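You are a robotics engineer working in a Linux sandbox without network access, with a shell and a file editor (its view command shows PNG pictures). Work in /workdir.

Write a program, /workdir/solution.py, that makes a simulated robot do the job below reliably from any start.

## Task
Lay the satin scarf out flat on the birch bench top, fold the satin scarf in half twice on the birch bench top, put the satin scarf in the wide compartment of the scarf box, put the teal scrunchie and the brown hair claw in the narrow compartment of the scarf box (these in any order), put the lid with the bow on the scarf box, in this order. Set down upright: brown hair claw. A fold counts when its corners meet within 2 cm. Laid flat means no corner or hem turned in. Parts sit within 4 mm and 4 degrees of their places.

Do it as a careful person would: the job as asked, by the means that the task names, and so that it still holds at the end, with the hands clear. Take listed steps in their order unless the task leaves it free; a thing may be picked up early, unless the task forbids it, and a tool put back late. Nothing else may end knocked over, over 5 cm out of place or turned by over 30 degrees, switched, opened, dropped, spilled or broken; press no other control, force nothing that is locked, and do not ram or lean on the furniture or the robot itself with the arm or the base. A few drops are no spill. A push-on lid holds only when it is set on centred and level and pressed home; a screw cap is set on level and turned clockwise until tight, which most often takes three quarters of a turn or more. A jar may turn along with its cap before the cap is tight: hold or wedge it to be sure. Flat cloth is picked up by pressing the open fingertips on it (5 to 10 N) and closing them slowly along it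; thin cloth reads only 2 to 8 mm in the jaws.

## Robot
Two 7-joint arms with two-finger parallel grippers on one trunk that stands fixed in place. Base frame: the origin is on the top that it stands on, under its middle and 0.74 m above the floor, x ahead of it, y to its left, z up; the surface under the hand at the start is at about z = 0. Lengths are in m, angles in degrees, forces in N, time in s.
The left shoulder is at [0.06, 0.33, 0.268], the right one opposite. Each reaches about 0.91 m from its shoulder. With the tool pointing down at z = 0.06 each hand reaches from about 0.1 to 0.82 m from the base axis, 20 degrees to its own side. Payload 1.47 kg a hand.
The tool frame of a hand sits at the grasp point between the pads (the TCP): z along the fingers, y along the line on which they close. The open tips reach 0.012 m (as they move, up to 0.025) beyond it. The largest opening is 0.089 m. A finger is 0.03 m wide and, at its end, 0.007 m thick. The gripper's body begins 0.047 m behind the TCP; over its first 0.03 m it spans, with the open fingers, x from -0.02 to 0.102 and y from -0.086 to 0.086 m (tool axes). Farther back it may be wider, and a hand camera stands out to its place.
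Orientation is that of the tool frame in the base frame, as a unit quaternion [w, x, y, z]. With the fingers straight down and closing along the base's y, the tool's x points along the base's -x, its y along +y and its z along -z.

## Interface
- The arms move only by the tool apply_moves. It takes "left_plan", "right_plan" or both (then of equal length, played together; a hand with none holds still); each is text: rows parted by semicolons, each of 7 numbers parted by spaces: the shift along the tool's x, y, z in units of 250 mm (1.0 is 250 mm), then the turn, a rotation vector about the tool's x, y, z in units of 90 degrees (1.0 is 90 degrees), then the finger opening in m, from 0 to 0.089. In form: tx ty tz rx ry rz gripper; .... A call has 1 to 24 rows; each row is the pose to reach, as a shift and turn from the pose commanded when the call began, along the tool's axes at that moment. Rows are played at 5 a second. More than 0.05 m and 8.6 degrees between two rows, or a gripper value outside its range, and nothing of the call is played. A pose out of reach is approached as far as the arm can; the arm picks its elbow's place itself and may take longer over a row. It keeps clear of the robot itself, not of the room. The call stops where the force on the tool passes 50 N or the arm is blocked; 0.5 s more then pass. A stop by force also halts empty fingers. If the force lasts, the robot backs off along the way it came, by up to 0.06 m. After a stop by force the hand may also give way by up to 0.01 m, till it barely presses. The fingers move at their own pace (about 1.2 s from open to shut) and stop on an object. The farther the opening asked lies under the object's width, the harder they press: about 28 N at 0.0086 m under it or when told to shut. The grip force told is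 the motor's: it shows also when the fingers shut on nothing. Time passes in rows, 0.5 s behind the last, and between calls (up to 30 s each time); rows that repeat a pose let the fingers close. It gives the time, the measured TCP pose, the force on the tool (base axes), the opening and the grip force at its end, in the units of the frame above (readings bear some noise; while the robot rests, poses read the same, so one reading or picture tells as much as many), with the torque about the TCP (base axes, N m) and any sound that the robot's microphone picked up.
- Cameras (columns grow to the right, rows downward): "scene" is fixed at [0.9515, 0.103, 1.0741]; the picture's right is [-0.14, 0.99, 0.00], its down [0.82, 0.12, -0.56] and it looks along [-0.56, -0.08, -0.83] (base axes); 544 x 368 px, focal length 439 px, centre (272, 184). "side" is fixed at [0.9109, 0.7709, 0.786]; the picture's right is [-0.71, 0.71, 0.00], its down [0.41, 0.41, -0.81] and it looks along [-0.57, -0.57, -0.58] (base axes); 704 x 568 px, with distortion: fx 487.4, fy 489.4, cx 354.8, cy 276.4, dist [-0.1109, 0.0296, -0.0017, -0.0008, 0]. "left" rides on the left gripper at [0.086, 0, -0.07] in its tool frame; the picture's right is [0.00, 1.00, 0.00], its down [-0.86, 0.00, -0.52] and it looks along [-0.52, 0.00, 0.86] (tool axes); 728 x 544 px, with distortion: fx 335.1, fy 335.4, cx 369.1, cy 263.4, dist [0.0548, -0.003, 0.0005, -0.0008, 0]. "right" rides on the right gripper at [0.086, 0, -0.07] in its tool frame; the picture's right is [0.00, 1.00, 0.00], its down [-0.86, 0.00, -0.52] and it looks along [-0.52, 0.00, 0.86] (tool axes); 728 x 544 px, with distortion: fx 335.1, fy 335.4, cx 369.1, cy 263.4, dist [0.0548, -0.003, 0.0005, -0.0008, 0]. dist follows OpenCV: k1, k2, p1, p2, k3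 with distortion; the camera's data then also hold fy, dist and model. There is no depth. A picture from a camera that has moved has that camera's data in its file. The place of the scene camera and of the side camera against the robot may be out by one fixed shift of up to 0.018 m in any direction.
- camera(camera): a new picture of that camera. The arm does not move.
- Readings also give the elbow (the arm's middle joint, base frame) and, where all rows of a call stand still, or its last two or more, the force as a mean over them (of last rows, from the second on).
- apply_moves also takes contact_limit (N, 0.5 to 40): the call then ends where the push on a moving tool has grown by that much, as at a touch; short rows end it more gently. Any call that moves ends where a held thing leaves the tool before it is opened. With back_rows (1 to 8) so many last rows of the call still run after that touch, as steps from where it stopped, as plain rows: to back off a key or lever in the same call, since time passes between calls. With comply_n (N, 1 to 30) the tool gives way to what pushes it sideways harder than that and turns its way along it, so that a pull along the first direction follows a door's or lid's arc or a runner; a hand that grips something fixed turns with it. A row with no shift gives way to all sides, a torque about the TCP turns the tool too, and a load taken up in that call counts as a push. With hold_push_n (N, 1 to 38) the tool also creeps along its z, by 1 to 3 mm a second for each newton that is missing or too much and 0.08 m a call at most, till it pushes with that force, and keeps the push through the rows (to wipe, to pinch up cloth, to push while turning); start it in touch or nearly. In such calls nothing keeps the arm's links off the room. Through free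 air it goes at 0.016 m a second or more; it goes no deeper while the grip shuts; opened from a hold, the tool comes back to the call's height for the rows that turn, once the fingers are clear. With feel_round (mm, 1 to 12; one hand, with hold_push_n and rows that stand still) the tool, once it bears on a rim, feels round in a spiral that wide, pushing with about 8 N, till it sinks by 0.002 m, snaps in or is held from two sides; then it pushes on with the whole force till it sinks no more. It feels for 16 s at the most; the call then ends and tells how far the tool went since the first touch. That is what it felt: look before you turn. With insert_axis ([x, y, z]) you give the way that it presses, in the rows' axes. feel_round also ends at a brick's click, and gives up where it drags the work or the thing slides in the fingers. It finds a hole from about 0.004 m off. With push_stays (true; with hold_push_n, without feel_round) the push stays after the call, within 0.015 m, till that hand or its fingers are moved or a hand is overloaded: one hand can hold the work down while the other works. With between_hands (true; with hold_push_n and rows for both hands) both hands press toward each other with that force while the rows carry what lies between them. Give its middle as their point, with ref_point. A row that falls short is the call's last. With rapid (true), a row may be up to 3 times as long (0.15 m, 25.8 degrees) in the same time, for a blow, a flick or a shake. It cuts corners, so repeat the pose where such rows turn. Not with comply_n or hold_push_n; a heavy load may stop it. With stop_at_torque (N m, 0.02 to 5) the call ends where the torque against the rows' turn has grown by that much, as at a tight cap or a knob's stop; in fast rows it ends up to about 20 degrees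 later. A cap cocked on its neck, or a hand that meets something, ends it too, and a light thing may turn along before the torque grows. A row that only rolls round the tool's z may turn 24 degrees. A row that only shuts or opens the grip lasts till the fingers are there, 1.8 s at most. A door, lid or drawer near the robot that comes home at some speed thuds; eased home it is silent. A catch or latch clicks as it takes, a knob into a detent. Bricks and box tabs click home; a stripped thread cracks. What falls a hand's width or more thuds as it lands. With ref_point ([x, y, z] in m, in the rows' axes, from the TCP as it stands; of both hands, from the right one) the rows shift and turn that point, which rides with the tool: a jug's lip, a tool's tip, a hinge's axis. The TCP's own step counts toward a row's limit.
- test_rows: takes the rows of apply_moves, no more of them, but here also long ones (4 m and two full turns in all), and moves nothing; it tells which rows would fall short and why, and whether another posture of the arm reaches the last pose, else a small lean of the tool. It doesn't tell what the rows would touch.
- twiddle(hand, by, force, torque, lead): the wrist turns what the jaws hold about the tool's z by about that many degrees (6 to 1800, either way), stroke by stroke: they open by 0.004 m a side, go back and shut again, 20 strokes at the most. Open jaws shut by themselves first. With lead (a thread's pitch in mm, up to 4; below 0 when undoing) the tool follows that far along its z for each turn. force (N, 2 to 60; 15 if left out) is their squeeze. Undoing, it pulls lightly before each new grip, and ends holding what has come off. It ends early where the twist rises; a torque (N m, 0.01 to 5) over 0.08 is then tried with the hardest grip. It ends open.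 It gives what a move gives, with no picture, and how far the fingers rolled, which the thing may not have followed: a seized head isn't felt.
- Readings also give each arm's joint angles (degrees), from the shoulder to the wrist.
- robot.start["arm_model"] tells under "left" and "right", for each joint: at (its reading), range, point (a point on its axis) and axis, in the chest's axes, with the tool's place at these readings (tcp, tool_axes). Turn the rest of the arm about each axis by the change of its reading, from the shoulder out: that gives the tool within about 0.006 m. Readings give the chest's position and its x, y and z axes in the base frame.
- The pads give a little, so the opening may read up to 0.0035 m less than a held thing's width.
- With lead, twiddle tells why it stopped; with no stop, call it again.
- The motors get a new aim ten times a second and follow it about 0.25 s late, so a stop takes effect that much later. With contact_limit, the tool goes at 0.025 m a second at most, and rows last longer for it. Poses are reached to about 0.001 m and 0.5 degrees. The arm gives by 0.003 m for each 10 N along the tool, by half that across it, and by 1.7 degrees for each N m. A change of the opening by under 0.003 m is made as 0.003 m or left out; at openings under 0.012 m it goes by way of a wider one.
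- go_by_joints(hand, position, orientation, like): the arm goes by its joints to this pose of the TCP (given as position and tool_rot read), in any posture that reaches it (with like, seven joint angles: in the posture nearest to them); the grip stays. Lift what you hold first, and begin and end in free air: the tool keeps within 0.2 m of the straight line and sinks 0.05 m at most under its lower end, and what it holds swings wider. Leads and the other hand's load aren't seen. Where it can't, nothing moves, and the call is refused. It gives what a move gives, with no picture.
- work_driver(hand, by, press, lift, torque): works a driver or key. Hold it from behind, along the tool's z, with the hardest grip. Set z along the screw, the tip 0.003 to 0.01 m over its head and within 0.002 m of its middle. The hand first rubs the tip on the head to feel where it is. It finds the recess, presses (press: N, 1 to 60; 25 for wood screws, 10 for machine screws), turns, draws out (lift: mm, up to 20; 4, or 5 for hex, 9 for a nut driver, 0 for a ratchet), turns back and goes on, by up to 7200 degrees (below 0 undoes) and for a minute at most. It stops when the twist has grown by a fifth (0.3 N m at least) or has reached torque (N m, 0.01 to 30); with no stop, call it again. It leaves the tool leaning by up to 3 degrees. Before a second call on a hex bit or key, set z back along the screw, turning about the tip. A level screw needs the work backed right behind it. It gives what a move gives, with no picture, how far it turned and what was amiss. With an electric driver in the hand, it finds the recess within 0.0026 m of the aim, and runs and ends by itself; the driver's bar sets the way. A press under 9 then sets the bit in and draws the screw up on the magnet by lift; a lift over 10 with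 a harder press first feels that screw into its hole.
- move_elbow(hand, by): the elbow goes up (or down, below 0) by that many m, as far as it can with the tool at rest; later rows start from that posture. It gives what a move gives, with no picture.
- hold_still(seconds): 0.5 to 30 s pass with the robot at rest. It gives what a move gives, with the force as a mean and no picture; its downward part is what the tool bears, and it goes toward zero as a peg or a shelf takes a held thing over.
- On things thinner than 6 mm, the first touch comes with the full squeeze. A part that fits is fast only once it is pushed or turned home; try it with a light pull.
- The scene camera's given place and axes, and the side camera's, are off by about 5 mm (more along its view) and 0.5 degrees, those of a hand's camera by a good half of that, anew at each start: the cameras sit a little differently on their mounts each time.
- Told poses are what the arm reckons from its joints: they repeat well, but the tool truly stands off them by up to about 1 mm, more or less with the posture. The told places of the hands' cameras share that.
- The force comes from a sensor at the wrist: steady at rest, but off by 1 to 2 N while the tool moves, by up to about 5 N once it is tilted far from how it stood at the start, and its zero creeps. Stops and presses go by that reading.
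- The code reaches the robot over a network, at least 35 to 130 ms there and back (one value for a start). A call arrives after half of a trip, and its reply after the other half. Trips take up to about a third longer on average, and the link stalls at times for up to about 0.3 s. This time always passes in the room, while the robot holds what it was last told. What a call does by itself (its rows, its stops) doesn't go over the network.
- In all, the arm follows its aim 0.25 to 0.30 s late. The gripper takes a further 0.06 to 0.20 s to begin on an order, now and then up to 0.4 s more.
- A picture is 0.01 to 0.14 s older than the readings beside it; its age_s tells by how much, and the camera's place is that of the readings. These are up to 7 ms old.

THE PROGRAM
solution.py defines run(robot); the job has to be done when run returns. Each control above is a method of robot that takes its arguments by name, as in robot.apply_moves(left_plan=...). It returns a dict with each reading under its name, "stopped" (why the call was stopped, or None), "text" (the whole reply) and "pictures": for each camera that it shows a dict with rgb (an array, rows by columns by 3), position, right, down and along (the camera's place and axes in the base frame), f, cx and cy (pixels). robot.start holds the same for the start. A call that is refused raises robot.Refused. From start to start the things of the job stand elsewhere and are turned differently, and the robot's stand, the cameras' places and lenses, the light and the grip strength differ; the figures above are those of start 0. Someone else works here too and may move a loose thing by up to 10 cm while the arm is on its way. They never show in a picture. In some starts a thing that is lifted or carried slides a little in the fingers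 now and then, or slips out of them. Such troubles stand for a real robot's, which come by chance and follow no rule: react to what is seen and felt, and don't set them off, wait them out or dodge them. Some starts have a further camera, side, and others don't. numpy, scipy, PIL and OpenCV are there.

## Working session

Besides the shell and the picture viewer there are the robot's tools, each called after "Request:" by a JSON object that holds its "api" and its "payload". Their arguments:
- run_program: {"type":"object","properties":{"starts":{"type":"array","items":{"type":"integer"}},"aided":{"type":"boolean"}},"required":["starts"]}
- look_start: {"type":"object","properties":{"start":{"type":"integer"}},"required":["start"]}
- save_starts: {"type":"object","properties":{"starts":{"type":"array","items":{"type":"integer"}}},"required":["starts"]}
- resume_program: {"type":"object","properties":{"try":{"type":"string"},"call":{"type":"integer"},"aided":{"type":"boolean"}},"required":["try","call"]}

Start 0 reads:
time_s: 0.0
left_position: [0.4083, 0.4939, 0.2863]
left_tool_rot: [0.0, 0.0, 1.0, 0.0]
left_wrist_force: [0.0, 0.0, 0.0]
left_torque: [0.0, 0.0, 0.0]
left_finger_gap: 0.0887
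left_finger_force: 0.0
left_joint angles: [-62.4, -21.7, 31.9, 125.4, 11.7, 73.7, 144.3]
left_elbow: [0.0541, 0.2579, 0.5571]
right_position: [0.4629, 0.0009, 0.2597]
right_tool_rot: [0.0, 0.0, 1.0, 0.0]
right_wrist_force: [0.0, 0.0, 0.0]
right_torque: [0.0, 0.0, 0.0]
right_finger_gap: 0.0887
right_finger_force: 0.1
right_joint angles: [26.0, 9.1, 14.5, 100.9, -2.4, 70.3, -138.9]
right_elbow: [0.1411, -0.276, 0.549]
chest position: [0.0001, -0.0001, 0.2682]
chest axes: [[1.0, 0.0, 0.0], [0.0, 1.0, 0.0], [0.0, 0.0, 1.0]]
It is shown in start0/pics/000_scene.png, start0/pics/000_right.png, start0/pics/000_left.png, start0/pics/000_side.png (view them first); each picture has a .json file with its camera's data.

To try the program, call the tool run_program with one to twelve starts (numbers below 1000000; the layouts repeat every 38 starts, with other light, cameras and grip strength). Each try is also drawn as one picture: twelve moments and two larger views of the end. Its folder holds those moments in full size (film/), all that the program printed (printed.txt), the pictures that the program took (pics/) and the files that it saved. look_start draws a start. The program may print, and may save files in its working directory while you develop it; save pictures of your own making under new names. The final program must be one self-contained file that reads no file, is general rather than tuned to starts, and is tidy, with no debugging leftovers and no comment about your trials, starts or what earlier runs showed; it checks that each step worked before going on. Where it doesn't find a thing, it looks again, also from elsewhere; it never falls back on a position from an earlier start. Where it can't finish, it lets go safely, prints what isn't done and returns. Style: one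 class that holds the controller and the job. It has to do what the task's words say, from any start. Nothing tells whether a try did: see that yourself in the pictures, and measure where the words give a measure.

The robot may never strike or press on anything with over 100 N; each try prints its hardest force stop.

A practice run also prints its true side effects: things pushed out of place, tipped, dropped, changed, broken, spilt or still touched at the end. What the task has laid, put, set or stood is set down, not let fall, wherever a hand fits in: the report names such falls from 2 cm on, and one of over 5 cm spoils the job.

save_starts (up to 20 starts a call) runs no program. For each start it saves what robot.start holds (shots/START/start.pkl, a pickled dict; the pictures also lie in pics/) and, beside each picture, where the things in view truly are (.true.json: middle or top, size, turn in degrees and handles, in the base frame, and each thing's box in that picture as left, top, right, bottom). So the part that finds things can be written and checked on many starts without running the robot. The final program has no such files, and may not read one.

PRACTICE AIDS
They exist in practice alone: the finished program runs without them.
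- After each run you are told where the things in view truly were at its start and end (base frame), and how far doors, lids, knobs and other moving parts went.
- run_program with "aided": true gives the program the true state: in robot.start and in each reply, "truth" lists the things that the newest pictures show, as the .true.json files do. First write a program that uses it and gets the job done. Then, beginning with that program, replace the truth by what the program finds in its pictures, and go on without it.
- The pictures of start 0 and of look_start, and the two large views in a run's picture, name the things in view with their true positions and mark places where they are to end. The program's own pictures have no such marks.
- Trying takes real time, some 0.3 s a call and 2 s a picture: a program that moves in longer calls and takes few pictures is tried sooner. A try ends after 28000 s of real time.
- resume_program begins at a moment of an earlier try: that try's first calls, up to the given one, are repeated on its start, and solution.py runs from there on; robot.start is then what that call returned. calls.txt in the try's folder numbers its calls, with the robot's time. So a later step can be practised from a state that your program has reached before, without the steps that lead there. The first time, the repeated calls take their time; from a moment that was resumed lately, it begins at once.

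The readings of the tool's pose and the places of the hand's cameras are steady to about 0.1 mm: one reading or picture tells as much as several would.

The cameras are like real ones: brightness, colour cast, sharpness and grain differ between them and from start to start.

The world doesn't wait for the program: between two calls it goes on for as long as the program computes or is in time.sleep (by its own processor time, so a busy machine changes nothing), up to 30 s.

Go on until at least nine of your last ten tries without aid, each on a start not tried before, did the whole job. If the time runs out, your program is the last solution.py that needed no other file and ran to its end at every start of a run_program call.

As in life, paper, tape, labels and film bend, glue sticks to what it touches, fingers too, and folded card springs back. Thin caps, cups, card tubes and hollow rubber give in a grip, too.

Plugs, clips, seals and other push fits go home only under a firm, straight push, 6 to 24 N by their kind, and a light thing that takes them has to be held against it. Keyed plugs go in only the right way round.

```bash
cd /workdir; ls -laR . | head -50; cat start0/pics/*.json; nproc; free -g; python3 -V; pip list 2>/dev/null
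```

```text
.:
total 16
drwxr-xr-x  4 agent agent 4096 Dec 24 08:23 .
drwxr-xr-x 22 root  root  4096 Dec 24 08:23 ..
drwxr-xr-x  2 agent agent 4096 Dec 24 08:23 pics
drwxr-xr-x  3 agent agent 4096 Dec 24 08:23 start0

./pics:
total 8
drwxr-xr-x 2 agent agent 4096 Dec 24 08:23 .
drwxr-xr-x 4 agent agent 4096 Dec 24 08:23 ..

./start0:
total 12
drwxr-xr-x 3 agent agent 4096 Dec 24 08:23 .
drwxr-xr-x 4 agent agent 4096 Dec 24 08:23 ..
drwxr-xr-x 2 agent agent 4096 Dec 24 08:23 pics

./start0/pics:
total 1876
drwxr-xr-x 2 agent agent   4096 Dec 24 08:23 .
drwxr-xr-x 3 agent agent   4096 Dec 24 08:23 ..
-rw-r--r-- 1 agent agent    273 Jan  1  1970 000_left.json
-rw-r--r-- 1 agent agent 559665 Jan  1  1970 000_left.png
-rw-r--r-- 1 agent agent    273 Jan  1  1970 000_right.json
-rw-r--r-- 1 agent agent 533625 Jan  1  1970 000_right.png
-rw-r--r-- 1 agent agent    196 Jan  1  1970 000_scene.json
-rw-r--r-- 1 agent agent 282887 Jan  1  1970 000_scene.png
-rw-r--r-- 1 agent agent    277 Jan  1  1970 000_side.json
-rw-r--r-- 1 agent agent 510216 Jan  1  1970 000_side.png
{"position": [0.322, 0.4935, 0.3565], "right": [0.0007, 1.0, -0.0007], "down": [0.8568, -0.0002, 0.5157], "along": [0.5157, -0.001, -0.8568], "f": 335.1, "cx": 369.1, "cy": 263.4, "fy": 335.4, "dist": [0.0548, -0.003, 0.0005, -0.0008, 0], "model": "radial", "age_s": 0.123}{"position": [0.3765, 0.0005, 0.3293], "right": [-0.0002, 1.0, -0.0008], "down": [0.8566, 0.0005, 0.516], "along": [0.516, -0.0006, -0.8566], "f": 335.1, "cx": 369.1, "cy": 263.4, "fy": 335.4, "dist": [0.0548, -0.003, 0.0005, -0.0008, 0], "model": "radial", "age_s": 0.113}{"position": [0.9515, 0.103, 1.0741], "right": [-0.145, 0.9894, 0.0], "down": [0.8183, 0.1199, -0.5621], "along": [-0.5562, -0.0815, -0.8271], "f": 438.9, "cx": 272.0, "cy": 184.0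, "age_s": 0.118}{"position": [0.9109, 0.7709, 0.786], "right": [-0.7066, 0.7076, 0.0], "down": [0.4136, 0.4131, -0.8114], "along": [-0.5741, -0.5733, -0.5845], "f": 487.4, "cx": 354.8, "cy": 276.4, "fy": 489.4, "dist": [-0.1109, 0.0296, -0.0017, -0.0008, 0], "model": "radial", "age_s": 0.116}2
               total        used        free      shared  buff/cache   available
Mem:               3           0           3           0           0           3
Swap:              0           0           0
Python 3.13.15
```

View /workdir/start0/pics/000_scene.png

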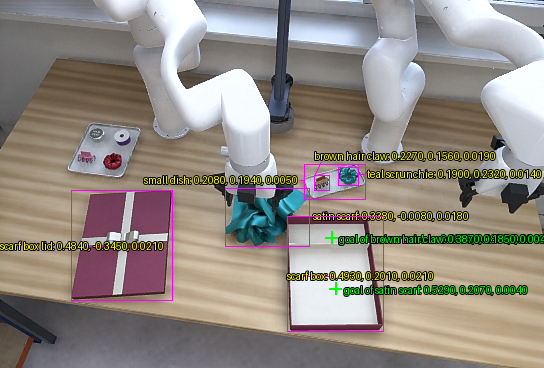

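View /workdir/start0/pics/000_right.png

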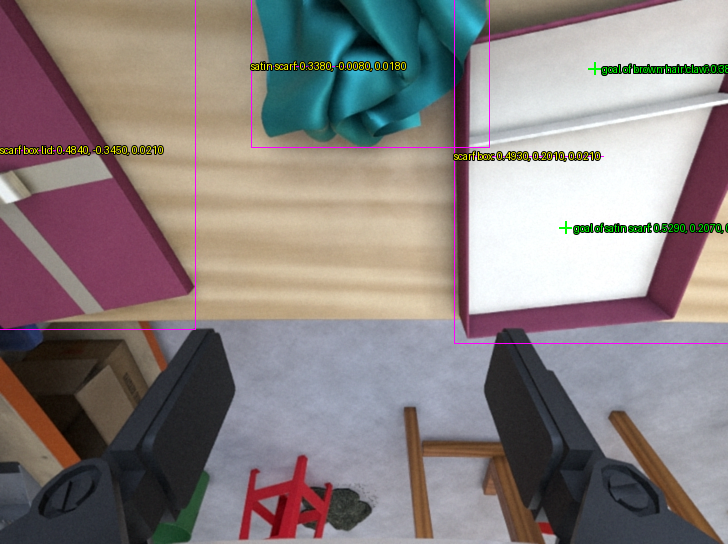

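View /workdir/start0/pics/000_left.png

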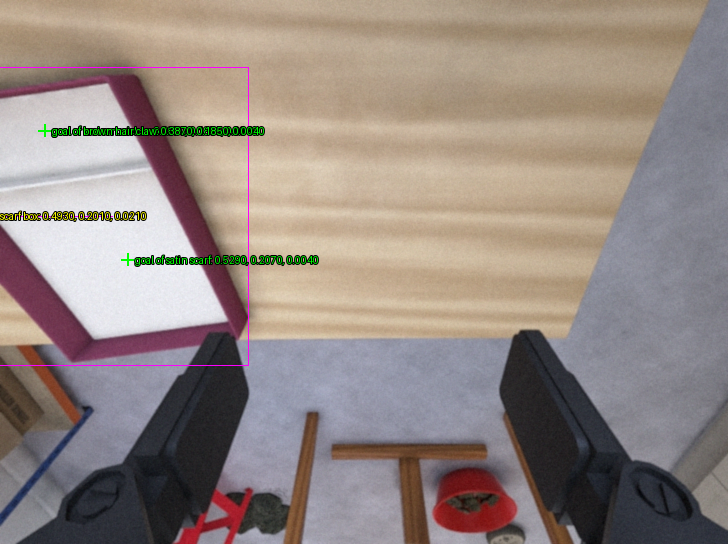

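View /workdir/start0/pics/000_side.png

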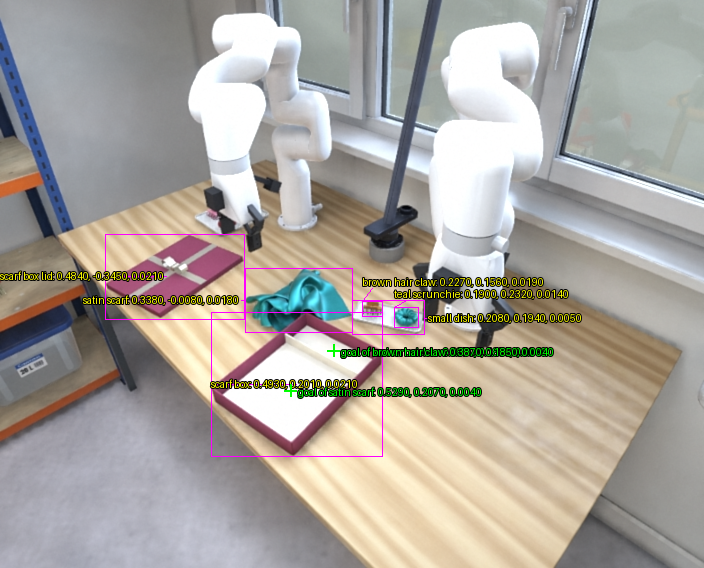

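Request:
{"api": "save_starts", "payload": {"starts": [0,1,2,3,4,5,6,7,8,9,10,11,12,13,14,15,16,17,18,19]}}

```text
shots/0: start.pkl, pics/000_scene.true.json, pics/000_right.true.json, pics/000_left.true.json, pics/000_side.true.json
shots/1: start.pkl, pics/000_scene.true.json, pics/000_right.true.json, pics/000_left.true.json, pics/000_side.true.json
shots/2: start.pkl, pics/000_scene.true.json, pics/000_right.true.json, pics/000_left.true.json, pics/000_side.true.json
shots/3: start.pkl, pics/000_scene.true.json, pics/000_right.true.json, pics/000_left.true.json, pics/000_side.true.json
shots/4: start.pkl, pics/000_scene.true.json, pics/000_right.true.json, pics/000_left.true.json, pics/000_side.true.json
shots/5: start.pkl, pics/000_scene.true.json, pics/000_right.true.json, pics/000_left.true.json, pics/000_side.true.json
shots/6: start.pkl, pics/000_scene.true.json, pics/000_right.true.json, pics/000_left.true.json, pics/000_side.true.json
shots/7: start.pkl, pics/000_scene.true.json, pics/000_right.true.json, pics/000_left.true.json, pics/000_side.true.json
shots/8: start.pkl, pics/000_scene.true.json, pics/000_right.true.json, pics/000_left.true.json, pics/000_side.true.json
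shots/9: start.pkl, pics/000_scene.true.json, pics/000_right.true.json, pics/000_left.true.json, pics/000_side.true.json
shots/10: start.pkl, pics/000_scene.true.json, pics/000_right.true.json, pics/000_left.true.json, pics/000_side.true.json
shots/11: start.pkl, pics/000_scene.true.json, pics/000_right.true.json, pics/000_left.true.json, pics/000_side.true.json
shots/12: start.pkl, pics/000_scene.true.json, pics/000_right.true.json, pics/000_left.true.json, pics/000_side.true.json
shots/13: start.pkl, pics/000_scene.true.json, pics/000_right.true.json, pics/000_left.true.json, pics/000_side.true.json
shots/14: start.pkl, pics/000_scene.true.json, pics/000_right.true.json, pics/000_left.true.json, pics/000_side.true.json
shots/15: start.pkl, pics/000_scene.true.json, pics/000_right.true.json, pics/000_left.true.json, pics/000_side.true.json
shots/16: start.pkl, pics/000_scene.true.json, pics/000_right.true.json, pics/000_left.true.json, pics/000_side.true.json
shots/17: start.pkl, pics/000_scene.true.json, pics/000_right.true.json, pics/000_left.true.json, pics/000_side.true.json
shots/18: start.pkl, pics/000_scene.true.json, pics/000_right.true.json, pics/000_left.true.json, pics/000_side.true.json
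shots/19: start.pkl, pics/000_scene.true.json, pics/000_right.true.json, pics/000_left.true.json, pics/000_side.true.json
```

```bash
cd /workdir; ls shots/0 shots/0/pics; cat shots/0/pics/000_scene.true.json; echo; python3 -c "
import pickle,numpy as np
d=pickle.load(open('shots/0/start.pkl','rb'))
for k,v in d.items():
    if k=='pictures':
        for c,p in v.items(): print(c,{a:(b if a!='rgb' else b.shape) for a,b in p.items()})
    else: print(k,repr(v))
"; python3 -c "
import cv2,scipy,numpy,PIL;print(cv2.__version__,scipy.__version__,numpy.__version__,PIL.__version__)
import pkgutil;print([m.name for m in pkgutil.iter_modules() if not m.name.startswith('_')])"; which gcc g++ cc clang
```

```text
shots/0:
pics
start.pkl

shots/0/pics:
000_left.json
000_left.png
000_left.true.json
000_right.json
000_right.png
000_right.true.json
000_scene.json
000_scene.png
000_scene.true.json
000_side.json
000_side.png
000_side.true.json
{"time_s": 0.0, "things": [{"name": "satin scarf", "centre": [0.338, -0.008, 0.018], "corners": [[0.215, -0.097, 0.0], [0.433, -0.081, 0.026], [0.427, 0.051, 0.0], [0.265, 0.127, 0.003]], "top_z": 0.056, "own_corners": [[0.383, -0.082, 0.0], [0.427, 0.051, 0.0], [0.265, 0.127, 0.003], [0.215, -0.097, 0.0]], "lies_open": 0.3, "box": [225, 188, 309, 246]}, {"name": "birch bench top", "top": [0.238, -0.03, 0.0], "size": [1.59, 0.835], "yaw": 90.0}, {"name": "wide compartment of the scarf box", "top": [0.529, 0.207, 0.004], "size": [0.21, 0.21], "yaw": -81.0}, {"name": "teal scrunchie", "centre": [0.19, 0.232, 0.014], "corners": [[0.166, 0.215, 0.013], [0.199, 0.204, 0.014], [0.214, 0.244, 0.014], [0.176, 0.259, 0.014]], "top_z": 0.025, "own_corners": [[0.167, 0.249, 0.015], [0.176, 0.206, 0.013], [0.216, 0.223, 0.013], [0.19, 0.261, 0.014]], "lies_open":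 0.72, "box": [338, 167, 358, 185]}, {"name": "narrow compartment of the scarf box", "top": [0.387, 0.185, 0.004], "size": [0.21, 0.07], "yaw": -81.0}, {"name": "brown hair claw", "centre": [0.227, 0.156, 0.019], "size": [0.045, 0.024, 0.029], "yaw": -56.0, "tilt": 0, "foot_top_z": [0.004, 0.033], "box": [314, 175, 329, 190]}, {"name": "scarf box", "centre": [0.493, 0.201, 0.021], "size": [0.216, 0.29, 0.042], "yaw": -81.0, "tilt": 0, "foot_top_z": [0.0, 0.042], "box": [287, 216, 383, 331]}, {"name": "scarf box lid", "centre": [0.484, -0.345, 0.021], "size": [0.225, 0.299, 0.042], "yaw": 102.0, "tilt": 0, "foot_top_z": [0.0, 0.042], "box": [71, 190, 172, 300]}, {"name": "small dish", "centre": [0.208, 0.194, 0.005], "size": [0.17, 0.075, 0.01], "yaw": -64.0, "tilt": 0, "foot_top_z": [0.0, 0.01], "box": [304, 164, 365, 199]}]}
stopped None
text 'time_s: 0.0\nleft_position: [0.4083, 0.4939, 0.2863]\nleft_tool_rot: [0.0, 0.0, 1.0, 0.0]\nleft_wrist_force: [0.0, 0.0, 0.0]\nleft_torque: [0.0, 0.0, 0.0]\nleft_finger_gap: 0.0887\nleft_finger_force: 0.0\nleft_joint angles: [-62.4, -21.7, 31.9, 125.4, 11.7, 73.7, 144.3]\nleft_elbow: [0.0541, 0.2579, 0.5571]\nright_position: [0.4629, 0.0009, 0.2597]\nright_tool_rot: [0.0, 0.0, 1.0, 0.0]\nright_wrist_force: [0.0, 0.0, 0.0]\nright_torque: [0.0, 0.0, 0.0]\nright_finger_gap: 0.0887\nright_finger_force: 0.1\nright_joint angles: [26.0, 9.1, 14.5, 100.9, -2.4, 70.3, -138.9]\nright_elbow: [0.1411, -0.276, 0.549]\nchest position: [0.0001, -0.0001, 0.2682]\nchest axes: [[1.0, 0.0, 0.0], [0.0, 1.0, 0.0], [0.0, 0.0, 1.0]]'
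time_s 0.0
left_position [0.4083, 0.4939, 0.2863]
left_tool_rot [0.0, 0.0, 1.0, 0.0]
left_wrist_force [0.0, 0.0, 0.0]
left_torque [0.0, 0.0, 0.0]
left_finger_gap 0.0887
left_finger_force 0.0
left_joint angles [-62.4, -21.7, 31.9, 125.4, 11.7, 73.7, 144.3]
left_elbow [0.0541, 0.2579, 0.5571]
right_position [0.4629, 0.0009, 0.2597]
right_tool_rot [0.0, 0.0, 1.0, 0.0]
right_wrist_force [0.0, 0.0, 0.0]
right_torque [0.0, 0.0, 0.0]
right_finger_gap 0.0887
right_finger_force 0.1
right_joint angles [26.0, 9.1, 14.5, 100.9, -2.4, 70.3, -138.9]
right_elbow [0.1411, -0.276, 0.549]
chest position [0.0001, -0.0001, 0.2682]
chest axes [[1.0, 0.0, 0.0], [0.0, 1.0, 0.0], [0.0, 0.0, 1.0]]
scene {'position': array([0.9515, 0.103 , 1.0741]), 'right': array([-0.145 ,  0.9894,  0.    ]), 'down': array([ 0.8183,  0.1199, -0.5621]), 'along': array([-0.5562, -0.0815, -0.8271]), 'f': 438.9, 'cx': 272.0, 'cy': 184.0, 'age_s': 0.118, 'rgb': (368, 544, 3)}
right {'position': array([0.3765, 0.0005, 0.3293]), 'right': array([-2.e-04,  1.e+00, -8.e-04]), 'down': array([8.566e-01, 5.000e-04, 5.160e-01]), 'along': array([ 5.160e-01, -6.000e-04, -8.566e-01]), 'f': 335.1, 'cx': 369.1, 'cy': 263.4, 'fy': 335.4, 'dist': array([ 0.0548, -0.003 ,  0.0005, -0.0008,  0.    ]), 'model': 'radial', 'age_s': 0.113, 'rgb': (544, 728, 3)}
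left {'position': array([0.322 , 0.4935, 0.3565]), 'right': array([ 7.e-04,  1.e+00, -7.e-04]), 'down': array([ 8.568e-01, -2.000e-04,  5.157e-01]), 'along': array([ 0.5157, -0.001 , -0.8568]), 'f': 335.1, 'cx': 369.1, 'cy': 263.4, 'fy': 335.4, 'dist': array([ 0.0548, -0.003 ,  0.0005, -0.0008,  0.    ]), 'model': 'radial', 'age_s': 0.123, 'rgb': (544, 728, 3)}
side {'position': array([0.9109, 0.7709, 0.786 ]), 'right': array([-0.7066,  0.7076,  0.    ]), 'down': array([ 0.4136,  0.4131, -0.8114]), 'along': array([-0.5741, -0.5733, -0.5845]), 'f': 487.4, 'cx': 354.8, 'cy': 276.4, 'fy': 489.4, 'dist': array([-0.1109,  0.0296, -0.0017, -0.0008,  0.    ]), 'model': 'radial', 'age_s': 0.116, 'rgb': (568, 704, 3)}
arm_model {'left': {'at': [-62.43, -21.7, 31.9, 125.36, 11.74, 73.69, 144.25], 'range': [[-175.0, 175.0], [-116.0, 118.0], [-175.0, 175.0], [-3.0, 181.0], [-175.0, 175.0], [-95.0, 178.0], [-175.0, 175.0]], 'point': [[0.06, 0.33, 0.0], [0.06, 0.33, 0.0], [0.0099, 0.234, 0.2723], [0.0536, 0.2578, 0.2888], [0.3469, 0.4495, 0.2651], [0.3469, 0.4495, 0.2651], [0.4085, 0.4939, 0.168]], 'axis': [[0.0, 0.0, -1.0], [-0.8865, 0.4628, 0.0], [0.1711, 0.3277, -0.9291], [-0.5254, 0.8281, 0.1954], [-0.7788, -0.5605, 0.2817], [-0.5841, 0.8117, 0.0001], [0.0007, 0.0004, 1.0]], 'slides': [False, False, False, False, False, False, False], 'tcp': [0.4084, 0.4938, 0.0182], 'tool_axes': [[-1.0, 0.0001, 0.0007], [0.0001, 1.0, -0.0004], [-0.0007, -0.0004, -1.0]]}, 'right': {'at': [25.99, 9.12, 14.51, 100.92, -2.44, 70.28, -138.88], 'range': [[-175.0, 175.0], [-116.0, 118.0], [-175.0, 175.0], [-3.0, 181.0], [-175.0, 175.0], [-95.0, 178.0], [-175.0, 175.0]], 'point': [[0.06, -0.33, 0.0], [0.06, -0.33, 0.0], [0.1018, -0.3096, 0.2893], [0.1411, -0.2758, 0.2813], [0.4057, -0.049, 0.2385], [0.4057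, -0.049, 0.2385], [0.463, 0.001, 0.1415]], 'axis': [[0.0, 0.0, 1.0], [-0.4382, 0.8989, 0.0], [0.1425, 0.0695, 0.9873], [-0.6466, 0.7618, 0.0397], [0.7089, 0.6193, -0.3377], [-0.658, 0.753, -0.0003], [-0.0001, -0.0005, -1.0]], 'slides': [False, False, False, False, False, False, False], 'tcp': [0.4629, 0.0009, -0.0083], 'tool_axes': [[-1.0, -0.0005, 0.0001], [-0.0005, 1.0, -0.0005], [-0.0001, -0.0005, -1.0]]}}
4.12.0 1.16.1 2.3.5 12.3.0
['cv2', 'robot_link', 'abc', 'antigravity', 'argparse', 'ast', 'asyncio', 'base64', 'bdb', 'bisect', 'bz2', 'cProfile', 'calendar', 'cmd', 'code', 'codecs', 'codeop', 'collections', 'colorsys', 'compileall', 'concurrent', 'configparser', 'contextlib', 'contextvars', 'copy', 'copyreg', 'csv', 'ctypes', 'curses', 'dataclasses', 'datetime', 'dbm', 'decimal', 'difflib', 'dis', 'doctest', 'email', 'encodings', 'ensurepip', 'enum', 'filecmp', 'fileinput', 'fnmatch', 'fractions', 'ftplib', 'functools', 'genericpath', 'getopt', 'getpass', 'gettext', 'glob', 'graphlib', 'gzip', 'hashlib', 'heapq', 'hmac', 'html', 'http', 'idlelib', 'imaplib', 'importlib', 'inspect', 'io', 'ipaddress', 'json', 'keyword', 'linecache', 'locale', 'logging', 'lzma', 'mailbox', 'mimetypes', 'modulefinder', 'multiprocessing', 'netrc', 'ntpath', 'nturl2path', 'numbers', 'opcode', 'operator', 'optparse', 'os', 'pathlib', 'pdb', 'pickle', 'pickletools', 'pkgutil', 'platform', 'plistlib', 'poplib', 'posixpath', 'pprint', 'profile', 'pstats', 'pty', 'py_compile', 'pyclbr', 'pydoc', 'pydoc_data', 'queue', 'quopri', 'random', 're', 'reprlib', 'rlcompleter', 'runpy', 'sched', 'secrets', 'selectors', 'shelve', 'shlex', 'shutil', 'signal', 'site', 'smtplib', 'socket', 'socketserver', 'sqlite3', 'sre_compile', 'sre_constants', 'sre_parse', 'ssl', 'stat', 'statistics', 'string', 'stringprep',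 'struct', 'subprocess', 'symtable', 'sysconfig', 'tabnanny', 'tarfile', 'tempfile', 'test', 'textwrap', 'this', 'threading', 'timeit', 'tkinter', 'token', 'tokenize', 'tomllib', 'trace', 'traceback', 'tracemalloc', 'tty', 'turtle', 'turtledemo', 'types', 'typing', 'unittest', 'urllib', 'uuid', 'venv', 'warnings', 'wave', 'weakref', 'webbrowser', 'wsgiref', 'xml', 'xmlrpc', 'zipapp', 'zipfile', 'zipimport', 'zoneinfo', 'array', 'binascii', 'cmath', 'fcntl', 'grp', 'math', 'mmap', 'pyexpat', 'readline', 'resource', 'select', 'syslog', 'termios', 'unicodedata', 'xxlimited', 'xxlimited_35', 'xxsubtype', 'zlib', 'OpenGL', 'PIL', 'absl', 'etils', 'fsspec', 'glfw', 'importlib_resources', 'mujoco', 'numpy', 'scipy', 'typing_extensions', 'zipp']which: no gcc in (/usr/local/sbin:/usr/local/bin:/usr/sbin:/usr/bin:/sbin:/bin)
which: no g++ in (/usr/local/sbin:/usr/local/bin:/usr/sbin:/usr/bin:/sbin:/bin)
which: no cc in (/usr/local/sbin:/usr/local/bin:/usr/sbin:/usr/bin:/sbin:/bin)
which: no clang in (/usr/local/sbin:/usr/local/bin:/usr/sbin:/usr/bin:/sbin:/bin)
```

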